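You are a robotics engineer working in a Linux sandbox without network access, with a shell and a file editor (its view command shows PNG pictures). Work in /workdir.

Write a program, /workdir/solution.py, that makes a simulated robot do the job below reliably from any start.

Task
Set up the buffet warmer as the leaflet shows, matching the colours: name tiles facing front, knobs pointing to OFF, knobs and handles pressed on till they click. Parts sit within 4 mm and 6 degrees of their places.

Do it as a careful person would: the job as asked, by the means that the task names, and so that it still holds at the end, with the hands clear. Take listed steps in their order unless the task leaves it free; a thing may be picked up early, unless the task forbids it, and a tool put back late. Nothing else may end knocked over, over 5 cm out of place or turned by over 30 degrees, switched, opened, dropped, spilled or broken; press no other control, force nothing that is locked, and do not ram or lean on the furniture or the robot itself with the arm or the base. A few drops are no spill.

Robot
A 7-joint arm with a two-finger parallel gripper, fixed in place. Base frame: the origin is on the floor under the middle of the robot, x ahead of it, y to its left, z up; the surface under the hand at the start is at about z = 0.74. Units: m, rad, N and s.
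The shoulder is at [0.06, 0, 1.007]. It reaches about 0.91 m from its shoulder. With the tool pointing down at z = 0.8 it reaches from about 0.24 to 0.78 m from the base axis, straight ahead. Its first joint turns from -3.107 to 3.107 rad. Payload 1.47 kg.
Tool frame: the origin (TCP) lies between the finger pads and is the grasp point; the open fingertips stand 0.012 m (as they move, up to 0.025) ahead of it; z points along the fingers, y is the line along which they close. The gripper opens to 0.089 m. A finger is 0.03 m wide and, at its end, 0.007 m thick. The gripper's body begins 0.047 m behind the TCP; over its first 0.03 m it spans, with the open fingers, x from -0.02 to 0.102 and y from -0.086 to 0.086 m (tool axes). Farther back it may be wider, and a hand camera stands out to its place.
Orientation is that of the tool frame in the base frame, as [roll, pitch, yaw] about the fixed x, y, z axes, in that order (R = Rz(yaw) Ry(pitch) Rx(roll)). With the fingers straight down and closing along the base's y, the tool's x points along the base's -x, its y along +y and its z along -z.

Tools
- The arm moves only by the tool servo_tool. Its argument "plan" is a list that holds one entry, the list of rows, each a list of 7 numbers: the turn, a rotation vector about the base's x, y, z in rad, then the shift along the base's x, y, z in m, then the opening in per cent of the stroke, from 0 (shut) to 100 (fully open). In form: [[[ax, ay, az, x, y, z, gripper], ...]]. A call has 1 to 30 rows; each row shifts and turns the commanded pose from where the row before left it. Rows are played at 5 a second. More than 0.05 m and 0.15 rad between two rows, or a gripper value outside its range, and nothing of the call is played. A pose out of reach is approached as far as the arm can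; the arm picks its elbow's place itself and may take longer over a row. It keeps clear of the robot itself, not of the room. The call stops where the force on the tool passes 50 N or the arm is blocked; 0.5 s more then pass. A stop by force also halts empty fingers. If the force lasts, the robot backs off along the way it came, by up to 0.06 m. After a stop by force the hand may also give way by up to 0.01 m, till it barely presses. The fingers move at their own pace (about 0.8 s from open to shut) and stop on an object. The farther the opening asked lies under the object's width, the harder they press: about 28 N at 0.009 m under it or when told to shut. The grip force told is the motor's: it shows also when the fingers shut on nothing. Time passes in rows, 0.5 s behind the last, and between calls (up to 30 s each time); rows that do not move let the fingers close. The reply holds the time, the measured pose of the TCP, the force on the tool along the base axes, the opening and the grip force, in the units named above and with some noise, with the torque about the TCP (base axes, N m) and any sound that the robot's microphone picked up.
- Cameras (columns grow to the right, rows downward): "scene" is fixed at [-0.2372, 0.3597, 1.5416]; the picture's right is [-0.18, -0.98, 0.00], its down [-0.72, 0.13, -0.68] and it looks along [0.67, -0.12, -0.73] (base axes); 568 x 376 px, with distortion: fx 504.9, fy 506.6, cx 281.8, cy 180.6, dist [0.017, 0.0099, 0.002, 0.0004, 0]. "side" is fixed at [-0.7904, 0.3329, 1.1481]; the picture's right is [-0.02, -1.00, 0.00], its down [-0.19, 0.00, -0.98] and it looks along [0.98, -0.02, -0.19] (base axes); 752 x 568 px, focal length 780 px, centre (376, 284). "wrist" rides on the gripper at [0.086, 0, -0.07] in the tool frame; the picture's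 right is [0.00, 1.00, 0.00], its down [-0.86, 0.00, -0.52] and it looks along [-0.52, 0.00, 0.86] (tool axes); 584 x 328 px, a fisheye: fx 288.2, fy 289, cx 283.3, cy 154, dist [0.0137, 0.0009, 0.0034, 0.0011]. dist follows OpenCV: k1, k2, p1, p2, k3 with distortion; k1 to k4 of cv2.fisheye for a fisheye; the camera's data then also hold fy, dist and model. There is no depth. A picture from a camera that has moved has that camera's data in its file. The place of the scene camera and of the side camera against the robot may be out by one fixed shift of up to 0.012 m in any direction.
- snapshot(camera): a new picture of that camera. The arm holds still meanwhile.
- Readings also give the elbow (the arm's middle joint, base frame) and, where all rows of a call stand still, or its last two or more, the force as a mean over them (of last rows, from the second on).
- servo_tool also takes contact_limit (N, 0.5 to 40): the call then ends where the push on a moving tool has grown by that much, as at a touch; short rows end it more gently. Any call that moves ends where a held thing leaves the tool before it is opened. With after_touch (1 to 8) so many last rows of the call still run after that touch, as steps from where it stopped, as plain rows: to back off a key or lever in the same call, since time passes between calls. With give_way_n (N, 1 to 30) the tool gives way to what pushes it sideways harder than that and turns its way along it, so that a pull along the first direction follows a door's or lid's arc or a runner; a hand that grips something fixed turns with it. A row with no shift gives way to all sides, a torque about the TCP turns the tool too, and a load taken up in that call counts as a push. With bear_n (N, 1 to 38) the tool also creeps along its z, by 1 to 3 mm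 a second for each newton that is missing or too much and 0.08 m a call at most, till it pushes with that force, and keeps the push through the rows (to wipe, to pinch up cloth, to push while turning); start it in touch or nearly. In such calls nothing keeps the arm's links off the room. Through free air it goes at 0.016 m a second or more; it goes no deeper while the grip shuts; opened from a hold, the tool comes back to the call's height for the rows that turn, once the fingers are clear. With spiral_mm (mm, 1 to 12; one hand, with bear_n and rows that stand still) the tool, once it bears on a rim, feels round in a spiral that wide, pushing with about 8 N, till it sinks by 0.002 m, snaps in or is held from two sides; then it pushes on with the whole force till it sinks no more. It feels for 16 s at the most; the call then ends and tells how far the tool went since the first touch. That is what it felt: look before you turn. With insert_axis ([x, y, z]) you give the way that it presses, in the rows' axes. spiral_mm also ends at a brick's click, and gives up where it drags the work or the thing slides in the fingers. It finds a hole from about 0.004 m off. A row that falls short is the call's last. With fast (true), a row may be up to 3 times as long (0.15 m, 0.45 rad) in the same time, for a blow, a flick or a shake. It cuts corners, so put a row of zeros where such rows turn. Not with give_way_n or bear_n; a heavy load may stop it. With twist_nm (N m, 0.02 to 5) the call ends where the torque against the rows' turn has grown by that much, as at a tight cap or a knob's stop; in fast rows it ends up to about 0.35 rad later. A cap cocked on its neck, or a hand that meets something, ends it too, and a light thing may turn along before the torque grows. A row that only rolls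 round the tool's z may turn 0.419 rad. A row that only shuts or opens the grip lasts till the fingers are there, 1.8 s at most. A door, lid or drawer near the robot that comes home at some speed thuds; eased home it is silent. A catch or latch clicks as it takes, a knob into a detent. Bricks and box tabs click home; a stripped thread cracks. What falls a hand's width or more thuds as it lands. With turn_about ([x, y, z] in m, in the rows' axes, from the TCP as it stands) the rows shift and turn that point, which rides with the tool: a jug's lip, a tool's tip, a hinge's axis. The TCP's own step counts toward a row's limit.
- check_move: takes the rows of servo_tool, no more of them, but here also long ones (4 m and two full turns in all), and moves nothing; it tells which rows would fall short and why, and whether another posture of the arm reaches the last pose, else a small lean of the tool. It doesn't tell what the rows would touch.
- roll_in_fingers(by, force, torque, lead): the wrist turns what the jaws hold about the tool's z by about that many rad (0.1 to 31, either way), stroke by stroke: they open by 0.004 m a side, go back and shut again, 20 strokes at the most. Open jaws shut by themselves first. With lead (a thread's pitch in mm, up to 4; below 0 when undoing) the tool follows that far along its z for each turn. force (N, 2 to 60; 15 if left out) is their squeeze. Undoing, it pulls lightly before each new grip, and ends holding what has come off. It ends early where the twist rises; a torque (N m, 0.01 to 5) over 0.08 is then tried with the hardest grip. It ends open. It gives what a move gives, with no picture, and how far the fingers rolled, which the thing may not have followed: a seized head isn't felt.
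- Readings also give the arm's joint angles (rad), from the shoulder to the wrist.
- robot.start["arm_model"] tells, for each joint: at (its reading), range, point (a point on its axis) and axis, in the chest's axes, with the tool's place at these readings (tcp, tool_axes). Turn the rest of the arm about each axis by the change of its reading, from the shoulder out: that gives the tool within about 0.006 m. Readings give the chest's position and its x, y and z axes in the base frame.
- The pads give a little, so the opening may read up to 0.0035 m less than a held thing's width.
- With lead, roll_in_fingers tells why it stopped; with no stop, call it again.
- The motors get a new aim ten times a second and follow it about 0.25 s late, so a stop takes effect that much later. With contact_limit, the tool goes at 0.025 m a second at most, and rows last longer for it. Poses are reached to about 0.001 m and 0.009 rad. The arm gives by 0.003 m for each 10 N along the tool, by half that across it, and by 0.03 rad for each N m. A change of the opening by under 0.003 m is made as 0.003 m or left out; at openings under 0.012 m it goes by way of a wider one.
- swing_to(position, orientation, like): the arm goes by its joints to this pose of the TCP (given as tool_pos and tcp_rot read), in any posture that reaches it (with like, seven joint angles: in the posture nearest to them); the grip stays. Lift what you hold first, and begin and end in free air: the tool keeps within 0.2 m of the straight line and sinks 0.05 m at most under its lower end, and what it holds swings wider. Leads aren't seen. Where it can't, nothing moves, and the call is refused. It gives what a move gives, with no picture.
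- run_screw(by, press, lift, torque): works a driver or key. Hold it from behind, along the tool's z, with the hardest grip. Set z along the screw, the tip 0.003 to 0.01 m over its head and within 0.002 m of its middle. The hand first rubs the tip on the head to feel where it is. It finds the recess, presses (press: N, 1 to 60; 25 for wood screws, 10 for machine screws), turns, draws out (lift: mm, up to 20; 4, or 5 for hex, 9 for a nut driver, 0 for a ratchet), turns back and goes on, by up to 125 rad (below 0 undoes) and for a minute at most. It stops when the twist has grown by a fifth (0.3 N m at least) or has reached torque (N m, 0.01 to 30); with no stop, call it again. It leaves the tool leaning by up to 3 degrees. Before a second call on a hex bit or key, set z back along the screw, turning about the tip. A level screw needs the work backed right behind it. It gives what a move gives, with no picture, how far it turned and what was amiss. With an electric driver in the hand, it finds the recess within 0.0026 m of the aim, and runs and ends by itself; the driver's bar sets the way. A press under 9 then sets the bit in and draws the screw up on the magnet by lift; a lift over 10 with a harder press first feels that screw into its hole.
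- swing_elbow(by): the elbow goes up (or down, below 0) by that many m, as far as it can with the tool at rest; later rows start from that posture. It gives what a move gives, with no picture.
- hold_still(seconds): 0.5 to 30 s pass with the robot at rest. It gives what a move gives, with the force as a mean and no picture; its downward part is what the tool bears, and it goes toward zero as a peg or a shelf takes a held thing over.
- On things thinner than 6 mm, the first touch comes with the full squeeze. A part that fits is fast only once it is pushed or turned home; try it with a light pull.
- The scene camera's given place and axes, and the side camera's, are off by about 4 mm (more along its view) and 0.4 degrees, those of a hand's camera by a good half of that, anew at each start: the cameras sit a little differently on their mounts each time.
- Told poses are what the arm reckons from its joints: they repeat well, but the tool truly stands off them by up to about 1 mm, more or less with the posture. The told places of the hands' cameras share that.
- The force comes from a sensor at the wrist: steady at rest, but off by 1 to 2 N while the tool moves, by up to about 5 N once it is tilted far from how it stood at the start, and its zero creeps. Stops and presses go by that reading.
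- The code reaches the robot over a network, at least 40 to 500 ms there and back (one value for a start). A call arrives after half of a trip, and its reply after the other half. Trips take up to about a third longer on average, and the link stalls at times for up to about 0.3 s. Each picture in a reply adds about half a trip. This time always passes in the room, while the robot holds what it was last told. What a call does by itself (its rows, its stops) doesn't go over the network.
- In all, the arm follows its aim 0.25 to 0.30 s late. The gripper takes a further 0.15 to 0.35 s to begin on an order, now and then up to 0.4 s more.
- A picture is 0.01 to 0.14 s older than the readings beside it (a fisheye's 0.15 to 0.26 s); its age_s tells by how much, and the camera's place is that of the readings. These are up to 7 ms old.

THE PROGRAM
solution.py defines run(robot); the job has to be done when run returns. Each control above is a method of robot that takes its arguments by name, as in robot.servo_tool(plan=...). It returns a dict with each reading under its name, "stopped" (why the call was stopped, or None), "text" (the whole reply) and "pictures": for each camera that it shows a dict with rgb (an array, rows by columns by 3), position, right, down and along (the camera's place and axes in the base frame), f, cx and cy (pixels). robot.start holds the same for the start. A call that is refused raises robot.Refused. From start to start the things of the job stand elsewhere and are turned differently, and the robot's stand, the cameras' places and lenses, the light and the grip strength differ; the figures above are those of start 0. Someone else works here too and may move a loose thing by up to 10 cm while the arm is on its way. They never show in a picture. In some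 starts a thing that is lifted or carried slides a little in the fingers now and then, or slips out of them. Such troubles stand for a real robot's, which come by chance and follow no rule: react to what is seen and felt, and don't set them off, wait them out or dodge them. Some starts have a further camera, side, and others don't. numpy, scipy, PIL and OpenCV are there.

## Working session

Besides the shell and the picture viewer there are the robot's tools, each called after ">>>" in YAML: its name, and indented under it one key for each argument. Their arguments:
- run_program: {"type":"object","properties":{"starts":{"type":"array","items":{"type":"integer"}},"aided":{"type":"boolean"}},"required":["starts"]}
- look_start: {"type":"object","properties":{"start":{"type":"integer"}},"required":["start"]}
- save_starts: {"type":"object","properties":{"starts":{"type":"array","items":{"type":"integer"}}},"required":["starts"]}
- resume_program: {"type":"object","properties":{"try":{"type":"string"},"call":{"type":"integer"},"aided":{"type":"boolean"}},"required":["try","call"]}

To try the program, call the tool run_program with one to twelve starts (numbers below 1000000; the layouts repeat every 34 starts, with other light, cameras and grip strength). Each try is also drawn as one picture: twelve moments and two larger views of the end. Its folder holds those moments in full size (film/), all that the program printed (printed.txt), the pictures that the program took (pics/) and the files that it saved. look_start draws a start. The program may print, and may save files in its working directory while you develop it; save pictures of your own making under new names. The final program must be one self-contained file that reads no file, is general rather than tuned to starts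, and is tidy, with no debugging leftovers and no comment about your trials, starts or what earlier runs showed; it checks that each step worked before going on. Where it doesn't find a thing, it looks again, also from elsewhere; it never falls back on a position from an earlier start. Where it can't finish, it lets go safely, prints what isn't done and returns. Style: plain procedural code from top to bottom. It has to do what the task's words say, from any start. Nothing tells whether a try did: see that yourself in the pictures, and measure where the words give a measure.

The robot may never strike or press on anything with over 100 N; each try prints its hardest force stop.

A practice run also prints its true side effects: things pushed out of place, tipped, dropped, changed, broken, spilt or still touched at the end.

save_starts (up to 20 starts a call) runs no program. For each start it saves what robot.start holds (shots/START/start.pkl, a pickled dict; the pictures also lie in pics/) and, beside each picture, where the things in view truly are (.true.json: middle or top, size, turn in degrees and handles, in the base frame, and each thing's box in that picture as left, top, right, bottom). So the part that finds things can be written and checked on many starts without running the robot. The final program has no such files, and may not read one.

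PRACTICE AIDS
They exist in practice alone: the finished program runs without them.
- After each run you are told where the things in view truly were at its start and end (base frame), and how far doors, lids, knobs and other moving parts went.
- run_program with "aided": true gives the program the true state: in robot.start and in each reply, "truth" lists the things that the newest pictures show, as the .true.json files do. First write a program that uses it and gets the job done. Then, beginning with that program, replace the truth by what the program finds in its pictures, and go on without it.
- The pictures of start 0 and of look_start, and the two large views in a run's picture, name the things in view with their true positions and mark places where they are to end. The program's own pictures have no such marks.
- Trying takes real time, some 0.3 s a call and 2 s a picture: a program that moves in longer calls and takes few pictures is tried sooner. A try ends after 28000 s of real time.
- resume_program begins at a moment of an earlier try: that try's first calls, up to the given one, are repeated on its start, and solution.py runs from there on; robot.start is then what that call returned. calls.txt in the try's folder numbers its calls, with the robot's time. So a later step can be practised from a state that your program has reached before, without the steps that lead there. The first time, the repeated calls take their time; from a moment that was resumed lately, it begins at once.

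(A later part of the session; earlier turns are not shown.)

View /workdir/view/m1.png

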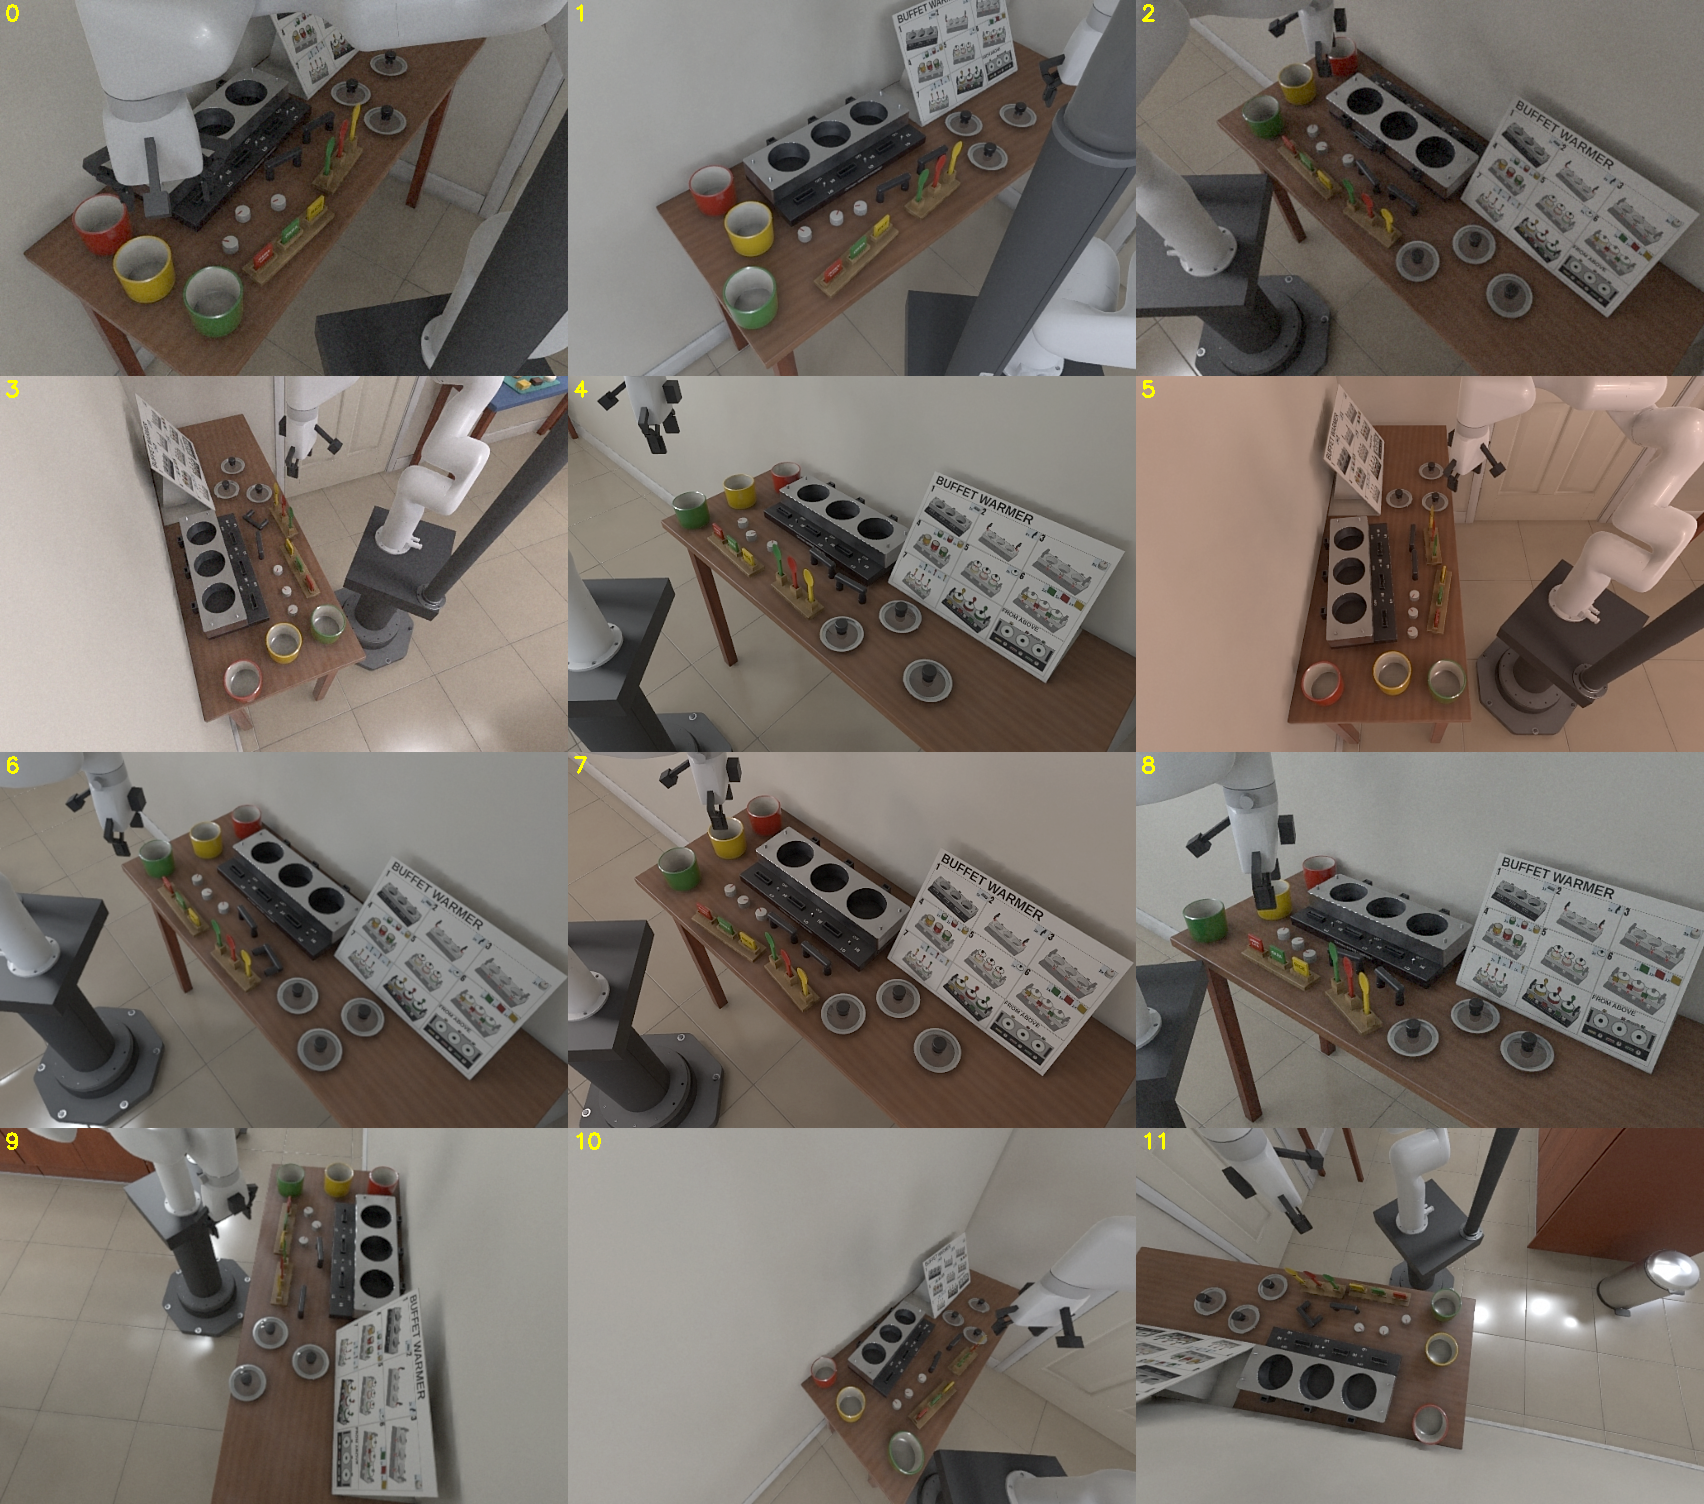

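View /workdir/view/m2.png

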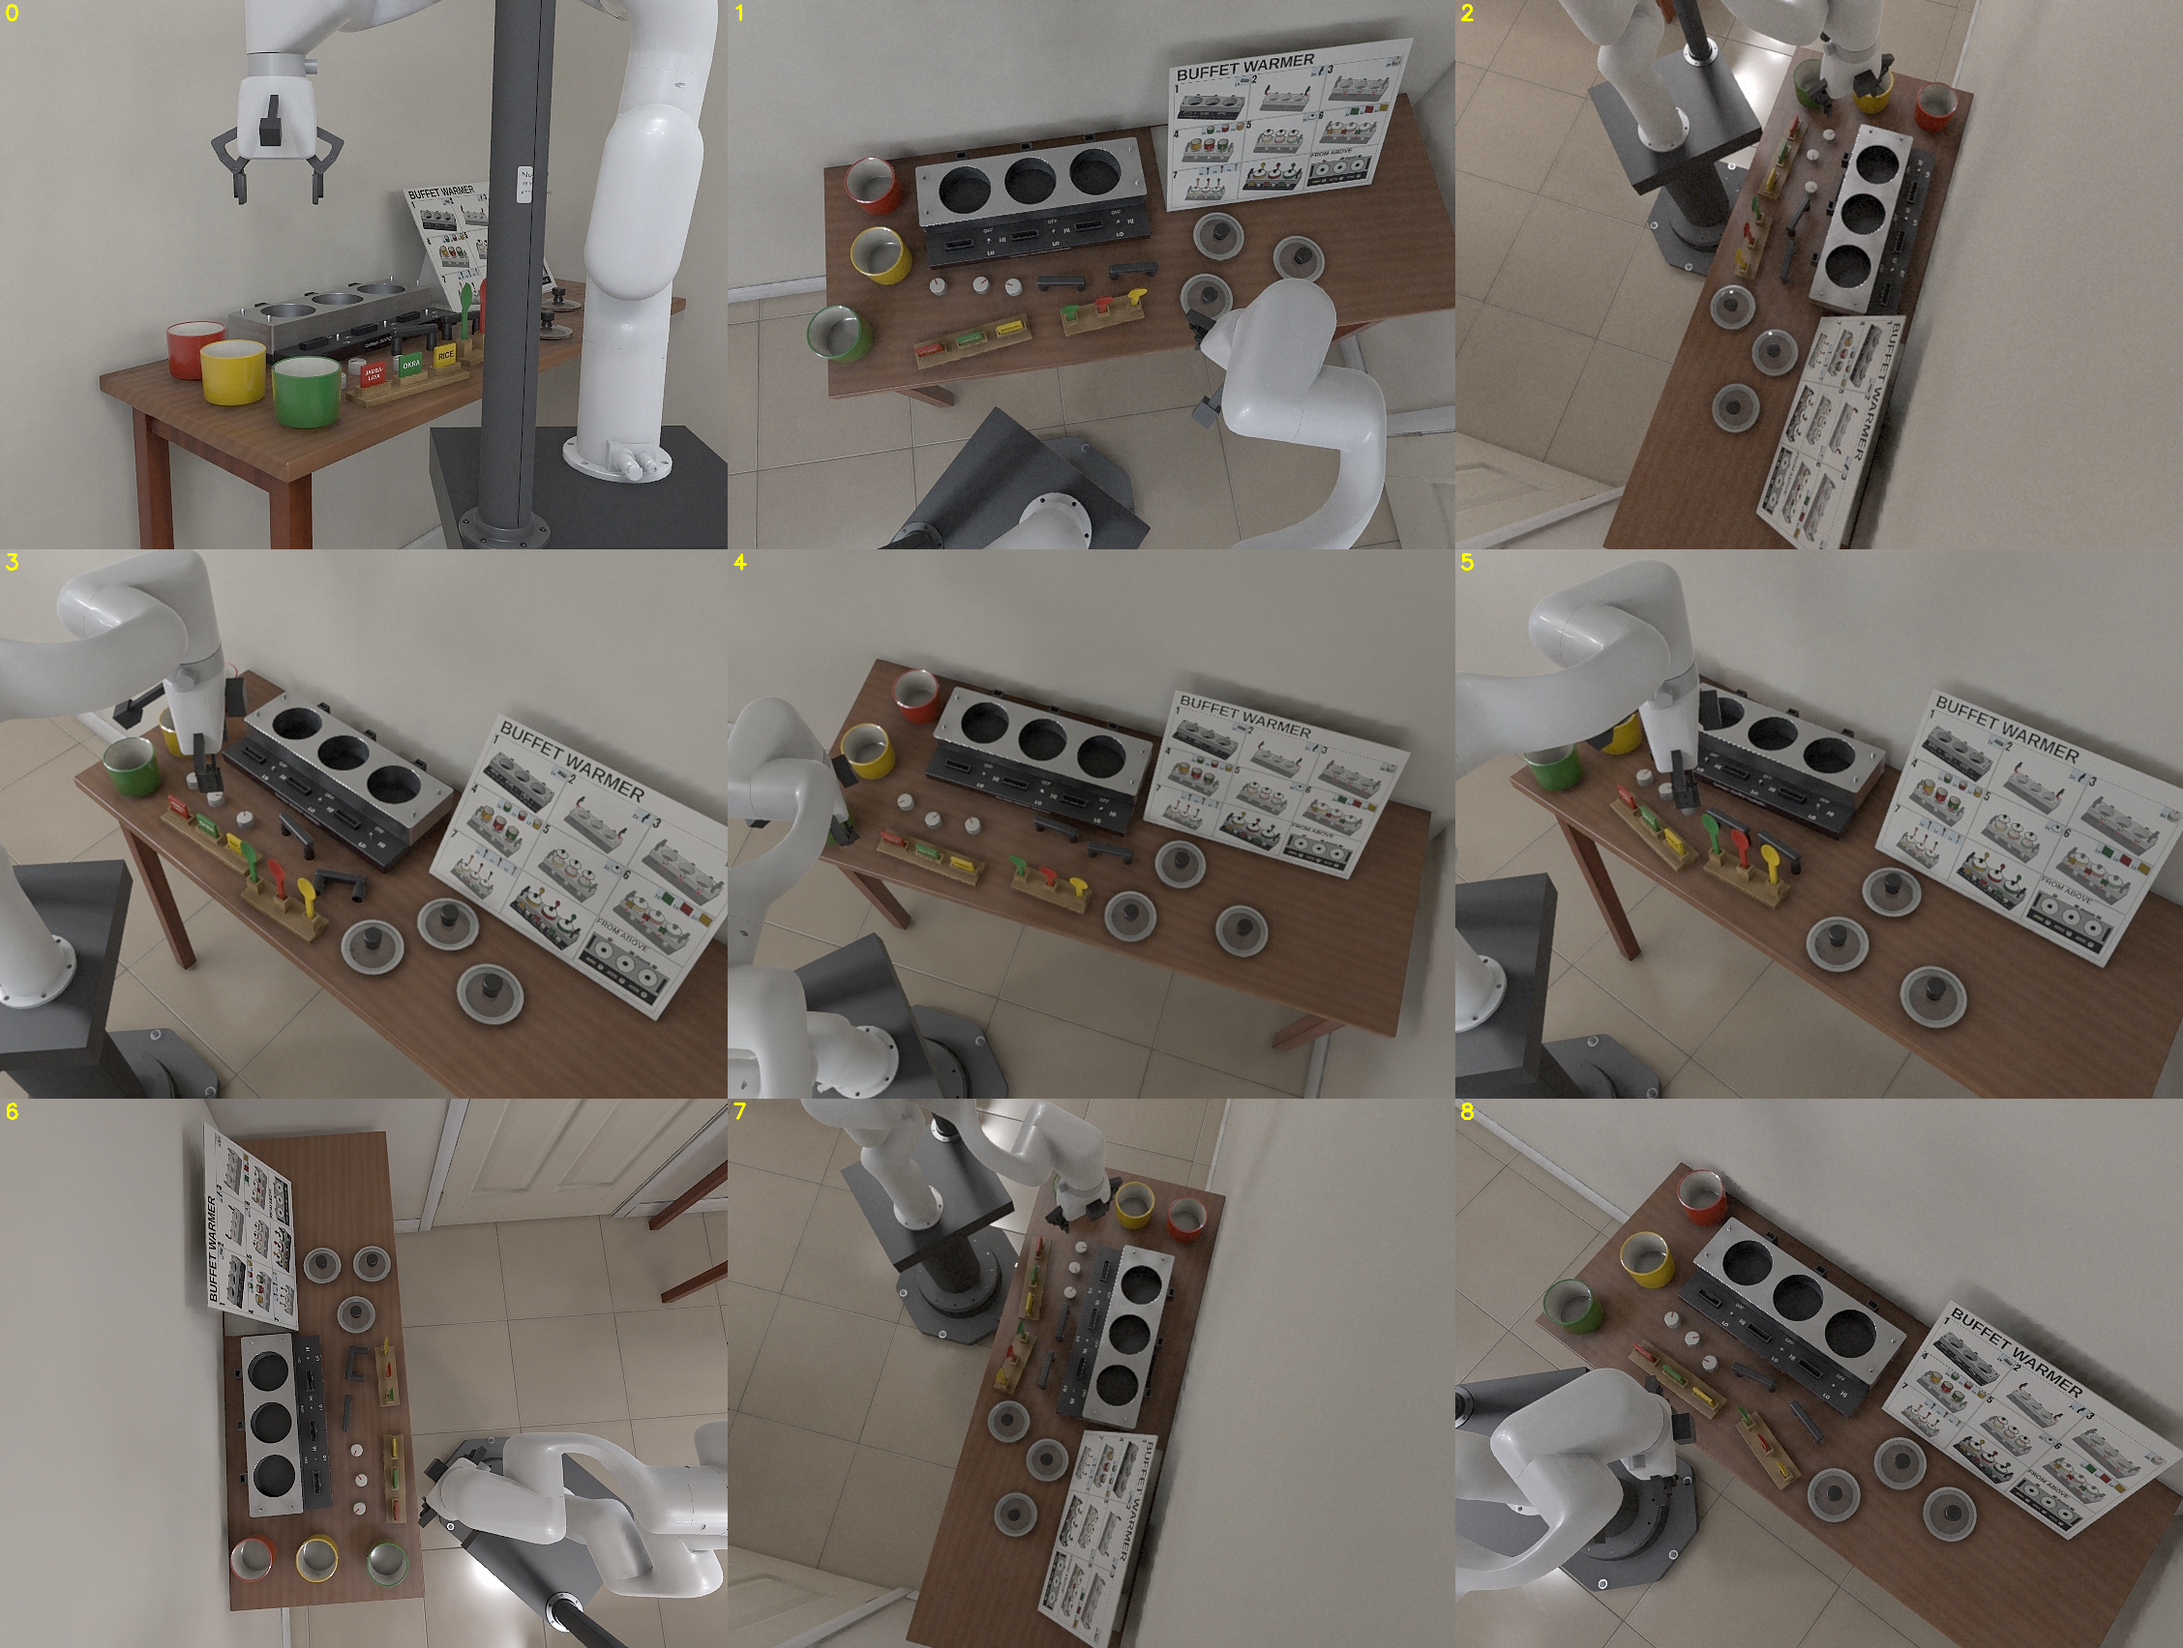

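```bash
cd /workdir; cat > dev/truth.py <<'E'
import json,glob,numpy as np
def truth(i):
    out=[]
    for f in sorted(glob.glob(f'/workdir/shots/{i}/pics/*.true.json')):
        for t in json.load(open(f))['things']:
            if not any(t['name']==o['name'] and np.allclose(t['centre'],o['centre'],atol=.002) for o in out): out.append(t)
    return out
E
python3 - <<'E'
import sys; sys.path.insert(0,'/workdir/dev')
from truth import *
import pickle
names=set()
import cv2
M=np.full((1000,1000,3),255,np.uint8)
def P(x,y): return (int(600-y*700),int(800-x*700))
for i in range(34):
    T=truth(i); names|={t['name'] for t in T}
    w=[t for t in T if t['name']=='buffet warmer'][0]
    d=pickle.load(open(f'/workdir/shots/{i}/start.pkl','rb'))
    print(i,len(T),w['centre'],w['yaw'],w['foot_top_z'],'tiles',[t['yaw'] for t in T if 'tile' in t['name']][:1],'spoon',[t['yaw'] for t in T if 'spoon' in t['name']][:1],'rmax lids',max(round(float(np.hypot(t['centre'][0]-.06,t['centre'][1])),2) for t in T if 'lid' in t['name']),'rmin',min(round(float(np.hypot(t['centre'][0]-.06,t['centre'][1])),2) for t in T), 'knobs',[t['yaw'] for t in T if 'knob' in t['name']], list(d['pictures']))
    for t in T:
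        c={'crock':(0,0,255),'lid':(100,100,100),'tile':(0,200,0),'spoon':(255,0,0),'knob':(255,0,255),'warmer':(0,0,0)}.get(t['name'].split()[-1],(0,255,255))
        cv2.circle(M,P(*t['centre'][:2]),3,c,-1)
cv2.circle(M,P(.06,0),8,(0,0,0),2)
for r in (.3,.5,.7,.8): cv2.circle(M,P(.06,0),int(r*700),(200,200,200),1)
cv2.imwrite('/workdir/view/map.png',M[100:900,0:900])
print(names)
E
```

```text
0 16 [0.601, 0.329, 0.783] -44.0 [0.74, 0.826] tiles [-52.0] spoon [-41.0] rmax lids 0.79 rmin 0.35 knobs [-22.0, 36.0, 24.0] ['scene', 'wrist', 'side']
1 16 [0.515, 0.401, 0.783] -45.0 [0.74, 0.826] tiles [-37.0] spoon [-39.0] rmax lids 0.67 rmin 0.36 knobs [-27.0, -106.0, 19.0] ['scene', 'wrist', 'side']
2 16 [0.521, 0.324, 0.783] 136.0 [0.74, 0.826] tiles [-48.0] spoon [-42.0] rmax lids 0.7 rmin 0.31 knobs [-3.0, -112.0, -66.0] ['scene', 'wrist', 'side']
3 16 [0.547, 0.37, 0.783] -46.0 [0.74, 0.826] tiles [-42.0] spoon [-41.0] rmax lids 0.71 rmin 0.36 knobs [-22.0, -104.0, 8.0] ['scene', 'wrist', 'side']
4 16 [0.604, 0.39, 0.783] -46.0 [0.74, 0.826] tiles [-48.0] spoon [-48.0] rmax lids 0.74 rmin 0.4 knobs [93.0, -76.0, 0.0] ['scene', 'wrist', 'side']
5 16 [0.578, 0.411, 0.783] -39.0 [0.74, 0.826] tiles [-55.0] spoon [-42.0] rmax lids 0.72 rmin 0.4 knobs [-47.0, -95.0, 16.0] ['scene', 'wrist', 'side']
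6 16 [0.704, 0.275, 0.783] -44.0 [0.74, 0.826] tiles [-48.0] spoon [-44.0] rmax lids 0.86 rmin 0.39 knobs [-7.0, -106.0, 14.0] ['scene', 'wrist', 'side']
7 16 [0.618, 0.261, 0.783] -44.0 [0.74, 0.826] tiles [-39.0] spoon [-52.0] rmax lids 0.81 rmin 0.33 knobs [-40.0, -97.0, 25.0] ['scene', 'wrist', 'side']
8 16 [0.588, 0.252, 0.783] -45.0 [0.74, 0.826] tiles [-45.0] spoon [-63.0] rmax lids 0.78 rmin 0.31 knobs [-18.0, -89.0, 56.0] ['scene', 'wrist', 'side']
9 16 [0.636, 0.318, 0.783] -45.0 [0.74, 0.826] tiles [-47.0] spoon [-46.0] rmax lids 0.73 rmin 0.37 knobs [97.0, -105.0, 27.0] ['scene', 'wrist', 'side']
10 16 [0.539, 0.311, 0.783] -40.0 [0.74, 0.826] tiles [-53.0] spoon [-50.0] rmax lids 0.76 rmin 0.31 knobs [-47.0, -5.0, 25.0] ['scene', 'wrist', 'side']
11 16 [0.608, 0.322, 0.783] -48.0 [0.74, 0.826] tiles [-47.0] spoon [-46.0] rmax lids 0.77 rmin 0.33 knobs [-27.0, -42.0, 17.0] ['scene', 'wrist', 'side']
12 16 [0.591, 0.328, 0.783] -44.0 [0.74, 0.826] tiles [-48.0] spoon [-39.0] rmax lids 0.73 rmin 0.34 knobs [-42.0, -127.0, 6.0] ['scene', 'wrist', 'side']
13 16 [0.68, 0.325, 0.783] -46.0 [0.74, 0.826] tiles [-38.0] spoon [-52.0] rmax lids 0.85 rmin 0.38 knobs [-21.0, -106.0, 33.0] ['scene', 'wrist', 'side']
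14 16 [0.541, 0.401, 0.783] -47.0 [0.74, 0.826] tiles [-44.0] spoon [-28.0] rmax lids 0.65 rmin 0.35 knobs [-1.0, -79.0, 5.0] ['scene', 'wrist', 'side']
15 16 [0.507, 0.321, 0.783] -47.0 [0.74, 0.826] tiles [-46.0] spoon [-50.0] rmax lids 0.71 rmin 0.29 knobs [-21.0, -82.0, 6.0] ['scene', 'wrist', 'side']
16 16 [0.635, 0.284, 0.783] -47.0 [0.74, 0.826] tiles [-44.0] spoon [-41.0] rmax lids 0.84 rmin 0.34 knobs [-14.0, -89.0, 52.0] ['scene', 'wrist', 'side']
17 16 [0.622, 0.333, 0.783] -47.0 [0.74, 0.826] tiles [-44.0] spoon [-48.0] rmax lids 0.86 rmin 0.38 knobs [8.0, 93.0, 24.0] ['scene', 'wrist', 'side']
18 16 [0.575, 0.279, 0.783] -44.0 [0.74, 0.826] tiles [-45.0] spoon [-31.0] rmax lids 0.79 rmin 0.3 knobs [-7.0, -98.0, 50.0] ['scene', 'wrist', 'side']
19 16 [0.569, 0.392, 0.783] -45.0 [0.74, 0.826] tiles [-46.0] spoon [-52.0] rmax lids 0.79 rmin 0.38 knobs [-24.0, -78.0, 32.0] ['scene', 'wrist', 'side']
20 16 [0.586, 0.467, 0.783] -42.0 [0.74, 0.826] tiles [-45.0] spoon [-54.0] rmax lids 0.72 rmin 0.47 knobs [16.0, -98.0, 36.0] ['scene', 'wrist', 'side']
21 16 [0.58, 0.463, 0.783] -44.0 [0.74, 0.826] tiles [-41.0] spoon [-44.0] rmax lids 0.7 rmin 0.45 knobs [-61.0, -109.0, -13.0] ['scene', 'wrist', 'side']
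22 16 [0.604, 0.264, 0.783] -43.0 [0.74, 0.826] tiles [-42.0] spoon [-44.0] rmax lids 0.73 rmin 0.28 knobs [-41.0, -69.0, 121.0] ['scene', 'wrist', 'side']
23 16 [0.618, 0.343, 0.783] -44.0 [0.74, 0.826] tiles [-44.0] spoon [-49.0] rmax lids 0.82 rmin 0.42 knobs [-9.0, -95.0, 13.0] ['scene', 'wrist', 'side']
24 16 [0.569, 0.365, 0.783] -45.0 [0.74, 0.826] tiles [-44.0] spoon [-65.0] rmax lids 0.7 rmin 0.35 knobs [-11.0, 48.0, 4.0] ['scene', 'wrist', 'side']
25 16 [0.559, 0.283, 0.783] -47.0 [0.74, 0.826] tiles [-40.0] spoon [-42.0] rmax lids 0.75 rmin 0.29 knobs [-46.0, -130.0, 37.0] ['scene', 'wrist', 'side']
26 16 [0.599, 0.469, 0.783] -42.0 [0.74, 0.826] tiles [-38.0] spoon [-48.0] rmax lids 0.79 rmin 0.46 knobs [-39.0, -114.0, 42.0] ['scene', 'wrist', 'side']
27 16 [0.445, 0.391, 0.783] -47.0 [0.74, 0.826] tiles [-44.0] spoon [-46.0] rmax lids 0.66 rmin 0.3 knobs [-19.0, -88.0, -10.0] ['scene', 'wrist', 'side']
28 16 [0.553, 0.334, 0.783] -43.0 [0.74, 0.826] tiles [-38.0] spoon [-48.0] rmax lids 0.71 rmin 0.34 knobs [-12.0, 55.0, 42.0] ['scene', 'wrist', 'side']
29 16 [0.58, 0.286, 0.783] -45.0 [0.74, 0.826] tiles [-54.0] spoon [-45.0] rmax lids 0.73 rmin 0.31 knobs [-38.0, -106.0, 15.0] ['scene', 'wrist', 'side']
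30 16 [0.673, 0.334, 0.783] -42.0 [0.74, 0.826] tiles [-47.0] spoon [-45.0] rmax lids 0.87 rmin 0.38 knobs [-19.0, 81.0, 47.0] ['scene', 'wrist', 'side']
31 16 [0.559, 0.393, 0.783] -45.0 [0.74, 0.826] tiles [-35.0] spoon [-45.0] rmax lids 0.78 rmin 0.39 knobs [-139.0, -93.0, 26.0] ['scene', 'wrist', 'side']
32 16 [0.546, 0.356, 0.783] -44.0 [0.74, 0.826] tiles [-49.0] spoon [-52.0] rmax lids 0.66 rmin 0.36 knobs [-26.0, -117.0, 8.0] ['scene', 'wrist', 'side']
33 16 [0.623, 0.285, 0.783] -41.0 [0.74, 0.826] tiles [-45.0] spoon [-55.0] rmax lids 0.82 rmin 0.33 knobs [-14.0, -49.0, 33.0] ['scene', 'wrist', 'side']
{'green crock', 'white heat knob', 'crock lid', 'red buffet spoon', 'green name tile', 'red name tile', 'buffet warmer', 'red crock', 'yellow crock', 'yellow name tile', 'green buffet spoon', 'yellow buffet spoon'}
```

View /workdir/view/map.png

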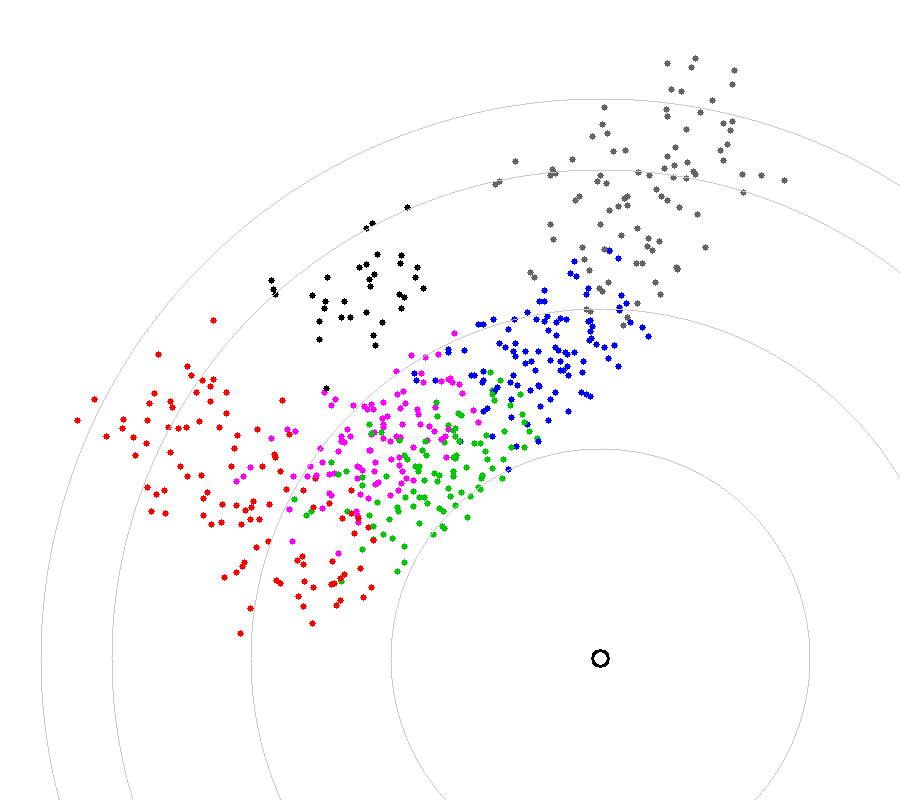

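```bash
cd /workdir; cat > dev/cam.py <<'E'
import numpy as np, cv2, json, pickle
def axes(p): 
    R=np.array([p['right'],p['down'],p['along']],float)
    u,_,v=np.linalg.svd(R); return u@v
def project(p,X):
    X=np.asarray(X,float); c=(X-np.asarray(p['position']))@axes(p).T
    x,y,z=c[...,0],c[...,1],c[...,2]
    d=p.get('dist'); m=p.get('model')
    if m=='fisheye':
        r=np.hypot(x,y); th=np.arctan2(r,z); t2=th*th
        s=th*(1+t2*(d[0]+t2*(d[1]+t2*(d[2]+t2*d[3]))))/np.maximum(r,1e-9)
        a,b=x*s,y*s
    else:
        z=np.maximum(z,1e-3); a,b=x/z,y/z
        if d is not None:
            r2=a*a+b*b; k=1+r2*(d[0]+r2*(d[1]+r2*d[4]))
            a,b=a*k+2*d[2]*a*b+d[3]*(r2+2*a*a), b*k+d[2]*(r2+2*b*b)+2*d[3]*a*b
    return np.stack([p['f']*a+p['cx'],p.get('fy',p['f'])*b+p['cy']],-1)
def ray(p,uv):
    uv=np.asarray(uv,float); a=(uv[...,0]-p['cx'])/p['f']; b=(uv[...,1]-p['cy'])/p.get('fy',p['f'])
    d=p.get('dist'); m=p.get('model')
    if m=='fisheye':
        td=np.hypot(a,b); th=td.copy()
        for _ in range(10):
            t2=th*th; th=td/(1+t2*(d[0]+t2*(d[1]+t2*(d[2]+t2*d[3]))))
        s=np.sin(th)/np.maximum(td,1e-9); c=np.stack([a*s,b*s,np.cos(th)],-1)
    else:
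        x,y=a,b
        if d is not None:
            for _ in range(10):
                r2=x*x+y*y; k=1+r2*(d[0]+r2*(d[1]+r2*d[4]))
                x,y=(a-2*d[2]*x*y-d[3]*(r2+2*x*x))/k,(b-d[2]*(r2+2*y*y)-2*d[3]*x*y)/k
        c=np.stack([x,y,np.ones_like(x)],-1); c/=np.linalg.norm(c,axis=-1,keepdims=True)
    return c@axes(p)
def hit(p,uv,z):
    r=ray(p,uv); o=np.asarray(p['position']); return o+r*((z-o[2])/r[...,2])[...,None]
def tri(ps,uvs):
    A=np.zeros((3,3)); b=np.zeros(3)
    for p,uv in zip(ps,uvs):
        r=ray(p,uv); M=np.eye(3)-np.outer(r,r); A+=M; b+=M@np.asarray(p['position'])
    return np.linalg.solve(A,b)
def ortho(p,o,ex,ey,w,h,res,interp=cv2.INTER_CUBIC):
    """picture of the plane through o (centre), ex to the right, ey down"""
    u=(np.arange(int(w/res))+.5)*res-w/2; v=(np.arange(int(h/res))+.5)*res-h/2
    X=np.asarray(o)+u[None,:,None]*np.asarray(ex)+v[:,None,None]*np.asarray(ey)
    uv=project(p,X).astype(np.float32)
    return cv2.remap(p['rgb'],uv[...,0],uv[...,1],interp)
def load(f):
    p=json.load(open(f.replace('.png','.json'))); p['rgb']=cv2.imread(f)[:,:,::-1].copy(); return p
def start(i): return pickle.load(open(f'/workdir/shots/{i}/start.pkl','rb'))
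def save(f,im,g=0.7):
    cv2.imwrite(f,(255*(im[:,:,::-1]/255.)**g).astype(np.uint8))
E
python3 - <<'E'
import sys; sys.path.insert(0,'/workdir/dev')
from cam import *
d=start(1); s=d['pictures']['scene']; t=d['pictures']['side']
# leaflet corners
print('BL',hit(t,[455,216],.745),'BR',hit(t,[667,190],.745))
print('TL',tri([s,t],[[324,12],[456,70]]),'BL',tri([s,t],[[350,124],[455,216]]),'BR',tri([s,t],[[449,73],[667,190]]))
d=start(5); t=d['pictures']['side']
im=t['rgb'][130:440,420:752]
save('/workdir/view/a.png',cv2.resize(im,None,fx=3,fy=3,interpolation=cv2.INTER_CUBIC))
E
```

```text
BL [0.6706008  0.17402596 0.745     ] BR [ 0.96542087 -0.12911645  0.745     ]
TL [0.76034904 0.28291993 1.03087409] BL [0.67067724 0.18620138 0.75927737] BR [ 0.97372869 -0.12057407  0.73996503]
```

View /workdir/view/a.png

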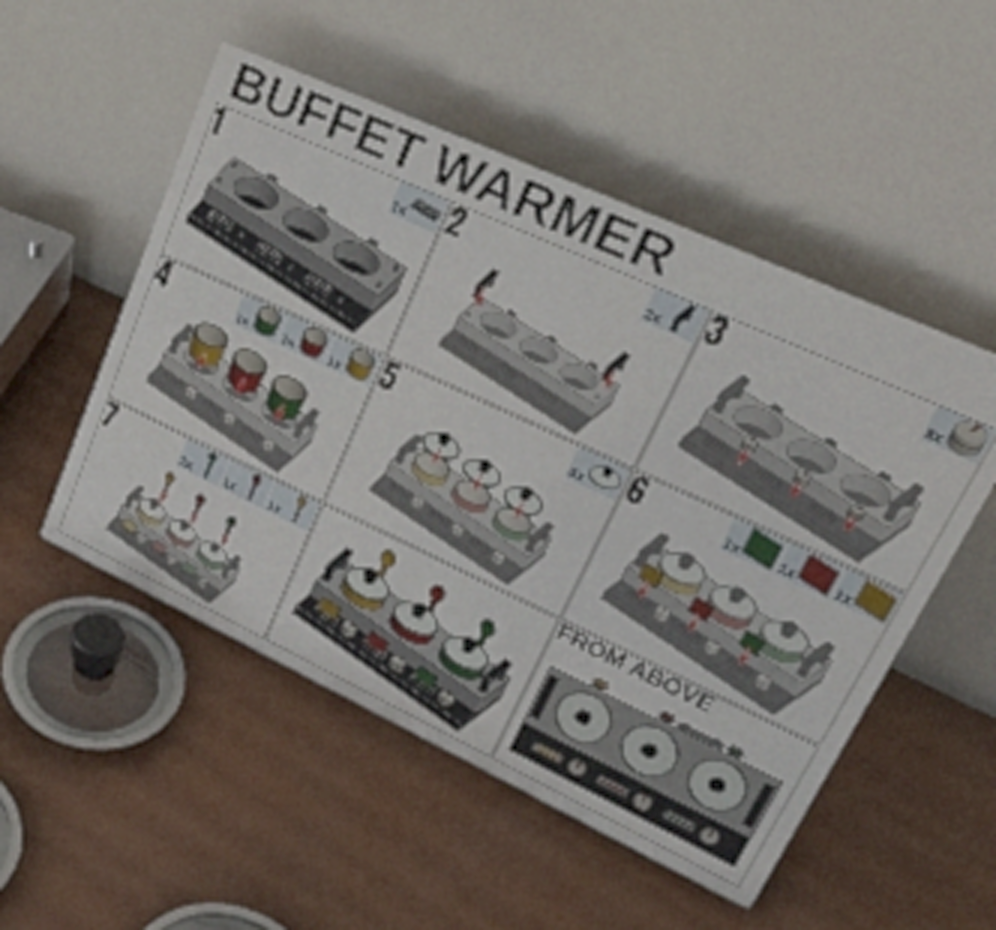

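```bash
cd /workdir; cat > dev/x_base.py <<'E'
import numpy as np, cv2, time, pickle
from scipy.spatial.transform import Rotation as Rot
UP=np.array([0,0,1.])
class S: pass
def unit(v): v=np.asarray(v,float); return v/np.linalg.norm(v)
def rz(a): return Rot.from_rotvec([0,0,a]).as_matrix()
def rv(v): return Rot.from_rotvec(v).as_matrix()
def note(r):
    S.r=r; S.p=np.array(r['tool_pos']); S.R=Rot.from_euler('xyz',r['tcp_rot']).as_matrix(); return r
def init(robot):
    S.robot=robot; note(robot.start); S.g=100; S.n=0
def frame(z,x):
    z=unit(z); x=unit(np.asarray(x)-z*np.dot(x,z)); return np.column_stack([x,np.cross(z,x),z])
def rows(p,R,step=.045,turn=.14,n=1):
    d=np.asarray(p)-S.p; w=Rot.from_matrix(R@S.R.T).as_rotvec()
    n=int(max(n,np.ceil(np.linalg.norm(d)/step),np.ceil(np.linalg.norm(w)/turn)))
    return [[*(w/n).tolist(),*(d/n).tolist(),S.g]]*n
def go(p,R=None,step=.045,**k):
    R=S.R if R is None else R
    rs=rows(p,R,step)
    for i in range(0,len(rs),30):
        r=note(S.robot.servo_tool(plan=[rs[i:i+30]],**k))
        if r['stopped']: print('STOP',r['stopped']); break
    print('go err',np.round(S.p-p,4),np.round(Rot.from_matrix(R@S.R.T).as_rotvec(),3),'F',r['force'],'q',r['joint angles'],'t',r['time_s'])
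    return r
def cam_pose(target,d,dist,down):
    """tool pose whose camera looks along d at target; 'down' is the picture's down"""
    d=unit(d); dn=unit(np.asarray(down)-d*np.dot(down,d)); C=np.column_stack([np.cross(dn,d),dn,d])
    T=np.column_stack([[0,1,0],unit([-.8556,0,-.5176]),unit([-.5176,0,.8556])])
    R=C@T.T; return np.asarray(target)-d*dist-R@[.086,0,-.07],R
def snap(c='wrist'):
    r=S.robot.snapshot(camera=c); return r
E
cat dev/x_base.py > solution.py; cat >> solution.py <<'E'
def run(robot):
    init(robot)
    T=robot.start['truth']
    print(T[0])
    W=np.array([.515,.401,.74]); a=np.radians(-45); ex=np.array([np.cos(a),np.sin(a),0]); ey=np.cross(UP,ex)
    R0=frame(-UP,-ey)
    r=go([.45,.1,1.05],R0); print(r['text']); print(list(r.keys()),list(r['pictures']))
    print(robot.check_move(plan=[[[0,0,0,.5,0,0,100]]]))
    r=snap(); print(r['text'],list(r.keys()))
    # leaflet
    BL=np.array([.6706,.18,.75]); u=unit([.09,.10,.275]); n=np.cross(ex,u)
    for s,v,dist in [(.21,.15,.30),(.10,.21,.19),(.30,.21,.19),(.30,.12,.19),(.12,.12,.19)]:
        c=BL+ex*s+u*v
        d=unit(-n+np.array([0,0,-.45]))
        p,R=cam_pose(c,d,dist,UP)
        print(p); go(p,R); snap()
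    go([.45,.1,1.05],R0)
E
```

```text
(no output)
```

>>> run_program:
  starts: [1]
  aided: true

```text
start 1: the program ran to its end; ended at 12 s after 14 calls; force stops 0; side effects: none; picture: runs/004_start1/film.png
truly, at the start (base frame, m): buffet warmer middle [0.515, 0.401, 0.783], turned -45.0 degrees; yellow crock middle [0.251, 0.555, 0.778], turned 55.0 degrees; crock lid middle [0.558, 0.019, 0.763], turned 46.0 degrees; yellow name tile middle [0.29, 0.278, 0.774], turned -37.0 degrees; yellow buffet spoon middle [0.463, 0.123, 0.816], turned -39.0 degrees; red crock middle [0.349, 0.663, 0.778], turned -125.0 degrees; crock lid middle [0.73, -0.081, 0.763], turned 17.0 degrees; red name tile middle [0.17, 0.369, 0.774], turned -37.0 degrees; red buffet spoon middle [0.416, 0.161, 0.816], turned -39.0 degrees; green crock middle [0.095, 0.514, 0.778], turned -60.0 degrees; crock lid middle [0.679, 0.071, 0.763], turned 45.0 degrees; green name tile middle [0.23, 0.323, 0.774], turned -37.0 degrees; green buffet spoon middle [0.37, 0.199, 0.816], turned -39.0 degrees; white heat knob middle [0.272, 0.444, 0.75], turned -27.0 degrees; white heat knob middle [0.323, 0.38, 0.75], turned -106.0 degrees; white heat knob middle [0.357, 0.328, 0.75], turned 19.0 degrees
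truly, at the end (base frame, m): buffet warmer middle [0.515, 0.401, 0.783], turned -45.0 degrees; yellow crock middle [0.251, 0.555, 0.778], turned 55.0 degrees; crock lid middle [0.558, 0.019, 0.763], turned 46.0 degrees; yellow name tile middle [0.29, 0.278, 0.774], turned -37.0 degrees; yellow buffet spoon middle [0.463, 0.123, 0.816], turned -39.0 degrees; red crock middle [0.349, 0.663, 0.778], turned -125.0 degrees; crock lid middle [0.73, -0.081, 0.763], turned 17.0 degrees; red name tile middle [0.17, 0.369, 0.774], turned -37.0 degrees; red buffet spoon middle [0.416, 0.161, 0.816], turned -39.0 degrees; green crock middle [0.095, 0.514, 0.778], turned -60.0 degrees; crock lid middle [0.679, 0.071, 0.763], turned 45.0 degrees; green name tile middle [0.23, 0.323, 0.774], turned -37.0 degrees; green buffet spoon middle [0.37, 0.199, 0.816], turned -39.0 degrees; white heat knob middle [0.272, 0.444, 0.75], turned -27.0 degrees; white heat knob middle [0.323, 0.38, 0.75], turned -106.0 degrees; white heat knob middle [0.357, 0.328, 0.75], turned 19.0 degrees
0, 'tilt': 0, 'foot_top_z': [0.74, 0.787], 'handles': [[0.73, -0.081, 0.779]]}, {'name': 'red name tile', 'centre': [0.17, 0.369, 0.774], 'size': [0.044, 0.006, 0.044], 'yaw': -37.0, 'tilt': 0, 'foot_top_z': [0.752, 0.796]}, {'name': 'red buffet spoon', 'centre': [0.416, 0.161, 0.816], 'size': [0.034, 0.007, 0.128], 'yaw': -39.0, 'tilt': 0, 'foot_top_z': [0.752, 0.88]}, {'name': 'green crock', 'centre': [0.095, 0.514, 0.778], 'size': [0.096, 0.096, 0.076], 'yaw': -60.0, 'tilt': 0, 'foot_top_z': [0.74, 0.816]}, {'name': 'crock lid', 'centre': [0.679, 0.071, 0.763], 'size': [0.099, 0.099, 0.047], 'yaw': 45.0, 'tilt': 0, 'foot_top_z': [0.74, 0.787], 'handles': [[0.679, 0.071, 0.779]]}, {'name': 'green name tile',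 'centre': [0.23, 0.323, 0.774], 'size': [0.044, 0.006, 0.044], 'yaw': -37.0, 'tilt': 0, 'foot_top_z': [0.752, 0.796]}, {'name': 'green buffet spoon', 'centre': [0.37, 0.199, 0.816], 'size': [0.034, 0.007, 0.128], 'yaw': -39.0, 'tilt': 0, 'foot_top_z': [0.752, 0.88]}, {'name': 'white heat knob', 'centre': [0.272, 0.444, 0.75], 'size': [0.03, 0.03, 0.02], 'yaw': -27.0, 'tilt': 0, 'foot_top_z': [0.74, 0.76]}, {'name': 'white heat knob', 'centre': [0.323, 0.38, 0.75], 'size': [0.03, 0.03, 0.02], 'yaw': -106.0, 'tilt': 0, 'foot_top_z': [0.74, 0.76]}, {'name': 'white heat knob', 'centre': [0.357, 0.328, 0.75], 'size': [0.03, 0.03, 0.02], 'yaw': 19.0, 'tilt': 0, 'foot_top_z': [0.74, 0.76]}], 'pictures': {}}
taken ['stopped', 'text', 'taken', 'truth', 'pictures']
[7.83455191e-01 7.69976023e-04 1.04886310e+00]
go err [-0.1893  0.0566 -0.0002] [ 0.096 -0.104  0.004] F [-0.2, -0.2, -0.1] q [2.428, -1.531, -0.834, 1.552, -1.539, 2.201, -3.058] t 4.6
[0.7786013  0.15343943 1.02538844]
go err [-0.1768 -0.0917  0.0206] [ 0.087 -0.096  0.011] F [0.2, 0.6, -0.2] q [2.503, -1.599, -0.754, 1.539, -1.651, 2.267, -3.061] t 6.0
[0.92002266 0.01201808 1.02538844]
go err [-0.3172  0.0492  0.0204] [ 0.088 -0.095  0.013] F [0.1, -0.3, 0.2] q [2.475, -1.573, -0.792, 1.538, -1.613, 2.231, -3.061] t 7.4
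[ 0.89356464 -0.01737972  0.9445445 ]
go err [-0.2897  0.0778  0.1008] [ 0.087 -0.096  0.013] F [0.1, -0.3, -0.4] q [2.463, -1.557, -0.813, 1.532, -1.593, 2.211, -3.065] t 8.8
[0.76628542 0.1098995  0.9445445 ]
go err [-0.1607 -0.0489  0.0986] [ 0.087 -0.097  0.022] F [0.1, 0.2, 0.0] q [2.461, -1.56, -0.819, 1.534, -1.597, 2.206, -3.058] t 10.2
go err [ 0.     -0.0003 -0.0003] [-0.003  0.001 -0.   ] F [0.4, -0.1, 0.3] q [2.421, -1.62, -0.719, 1.925, -1.257, 2.374, -2.611] t 12.2
```

```bash
cd /workdir; cut -c1-600 runs/004_start1/printed.txt | head -40; cat runs/004_start1/calls.txt | cut -c1-200; ls runs/004_start1 runs/004_start1/pics
```

```text
{'name': 'buffet warmer', 'centre': [0.515, 0.401, 0.783], 'size': [0.43, 0.209, 0.086], 'yaw': -45.0, 'tilt': 0, 'foot_top_z': [0.74, 0.826]}
go err [ 0.0003 -0.0005  0.    ] [-0.001 -0.001  0.003] F [0.2, -0.4, 0.6] q [1.868, -0.956, -1.044, 2.002, -0.791, 1.703, -2.971] t 1.9
time_s: 1.9
tool_pos: [0.4503, 0.0995, 1.05]
tcp_rot: [3.14, 0.0, -2.359]
force: [0.2, -0.4, 0.6]
moment: [0.05, 0.01, 0.0]
finger_gap: 0.0888
grip_force: 0.1
joint angles: [1.868, -0.956, -1.044, 2.002, -0.791, 1.703, -2.971]
elbow: [0.1692, -0.2009, 1.197]
joints allow a turn about the tool's z of: [6.283, -0.349]
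chest position: [-0.0001, -0.0, 1.0069]
chest axes: [[1.0, 0.0, 0.0], [0.0, 1.0, 0.0], [0.0, 0.0, 1.0]]
['stopped', 'text', 'time_s', 'tool_pos', 'tcp_rot', 'force', 'moment', 'finger_gap', 'grip_force', 'joint angles', 'elbow', "joints allow a turn about the tool's z of", 'chest position', 'chest axes', 'truth', 'pictures'] []
{'stopped': None, 'text': 'would fall short: row 1 (row 1: joint 7 at its end (1 is at the shoulder); short by 0.341 m and 0.017 rad; no clear posture reaches the last pose from here)', 'would fall short': 'row 1 (row 1: joint 7 at its end (1 is at the shoulder); short by 0.341 m and 0.017 rad; no clear posture reaches the last pose from here)', 'truth': [{'name': 'buffet warmer', 'centre': [0.515, 0.401, 0.783], 'size': [0.43, 0.209, 0.086], 'yaw': -45.0, 'tilt': 0, 'foot_top_z': [0.74, 0.826]}, {'name': 'yellow crock', 'centre': [0.251, 0.555, 0.778], 'size': [0.096, 0.096, 0.076], 'yaw': 55
taken ['stopped', 'text', 'taken', 'truth', 'pictures']
[7.83455191e-01 7.69976023e-04 1.04886310e+00]
go err [-0.1893  0.0566 -0.0002] [ 0.096 -0.104  0.004] F [-0.2, -0.2, -0.1] q [2.428, -1.531, -0.834, 1.552, -1.539, 2.201, -3.058] t 4.6
[0.7786013  0.15343943 1.02538844]
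go err [-0.1768 -0.0917  0.0206] [ 0.087 -0.096  0.011] F [0.2, 0.6, -0.2] q [2.503, -1.599, -0.754, 1.539, -1.651, 2.267, -3.061] t 6.0
[0.92002266 0.01201808 1.02538844]
go err [-0.3172  0.0492  0.0204] [ 0.088 -0.095  0.013] F [0.1, -0.3, 0.2] q [2.475, -1.573, -0.792, 1.538, -1.613, 2.231, -3.061] t 7.4
[ 0.89356464 -0.01737972  0.9445445 ]
go err [-0.2897  0.0778  0.1008] [ 0.087 -0.096  0.013] F [0.1, -0.3, -0.4] q [2.463, -1.557, -0.813, 1.532, -1.593, 2.211, -3.065] t 8.8
[0.76628542 0.1098995  0.9445445 ]
go err [-0.1607 -0.0489  0.0986] [ 0.087 -0.097  0.022] F [0.1, 0.2, 0.0] q [2.461, -1.56, -0.819, 1.534, -1.597, 2.206, -3.058] t 10.2
go err [ 0.     -0.0003 -0.0003] [-0.003  0.001 -0.   ] F [0.4, -0.1, 0.3] q [2.421, -1.62, -0.719, 1.925, -1.257, 2.374, -2.611] t 12.2
1 1.9 s servo_tool
2 2.2 s check_move
3 2.6 s snapshot
4 4.6 s servo_tool
5 4.9 s snapshot
6 6.0 s servo_tool
7 6.3 s snapshot
8 7.4 s servo_tool
9 7.7 s snapshot
10 8.8 s servo_tool
11 9.1 s snapshot
12 10.2 s servo_tool
13 10.4 s snapshot
14 12.2 s servo_tool
runs/004_start1:
calls.txt
film
film.png
pics
printed.txt
solution.py

runs/004_start1/pics:
000_scene.json
000_scene.png
000_side.json
000_side.png
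000_wrist.json
000_wrist.png
003_wrist.json
003_wrist.png
005_wrist.json
005_wrist.png
008_wrist.json
008_wrist.png
010_wrist.json
010_wrist.png
012_wrist.json
012_wrist.png
014_wrist.json
014_wrist.png
```

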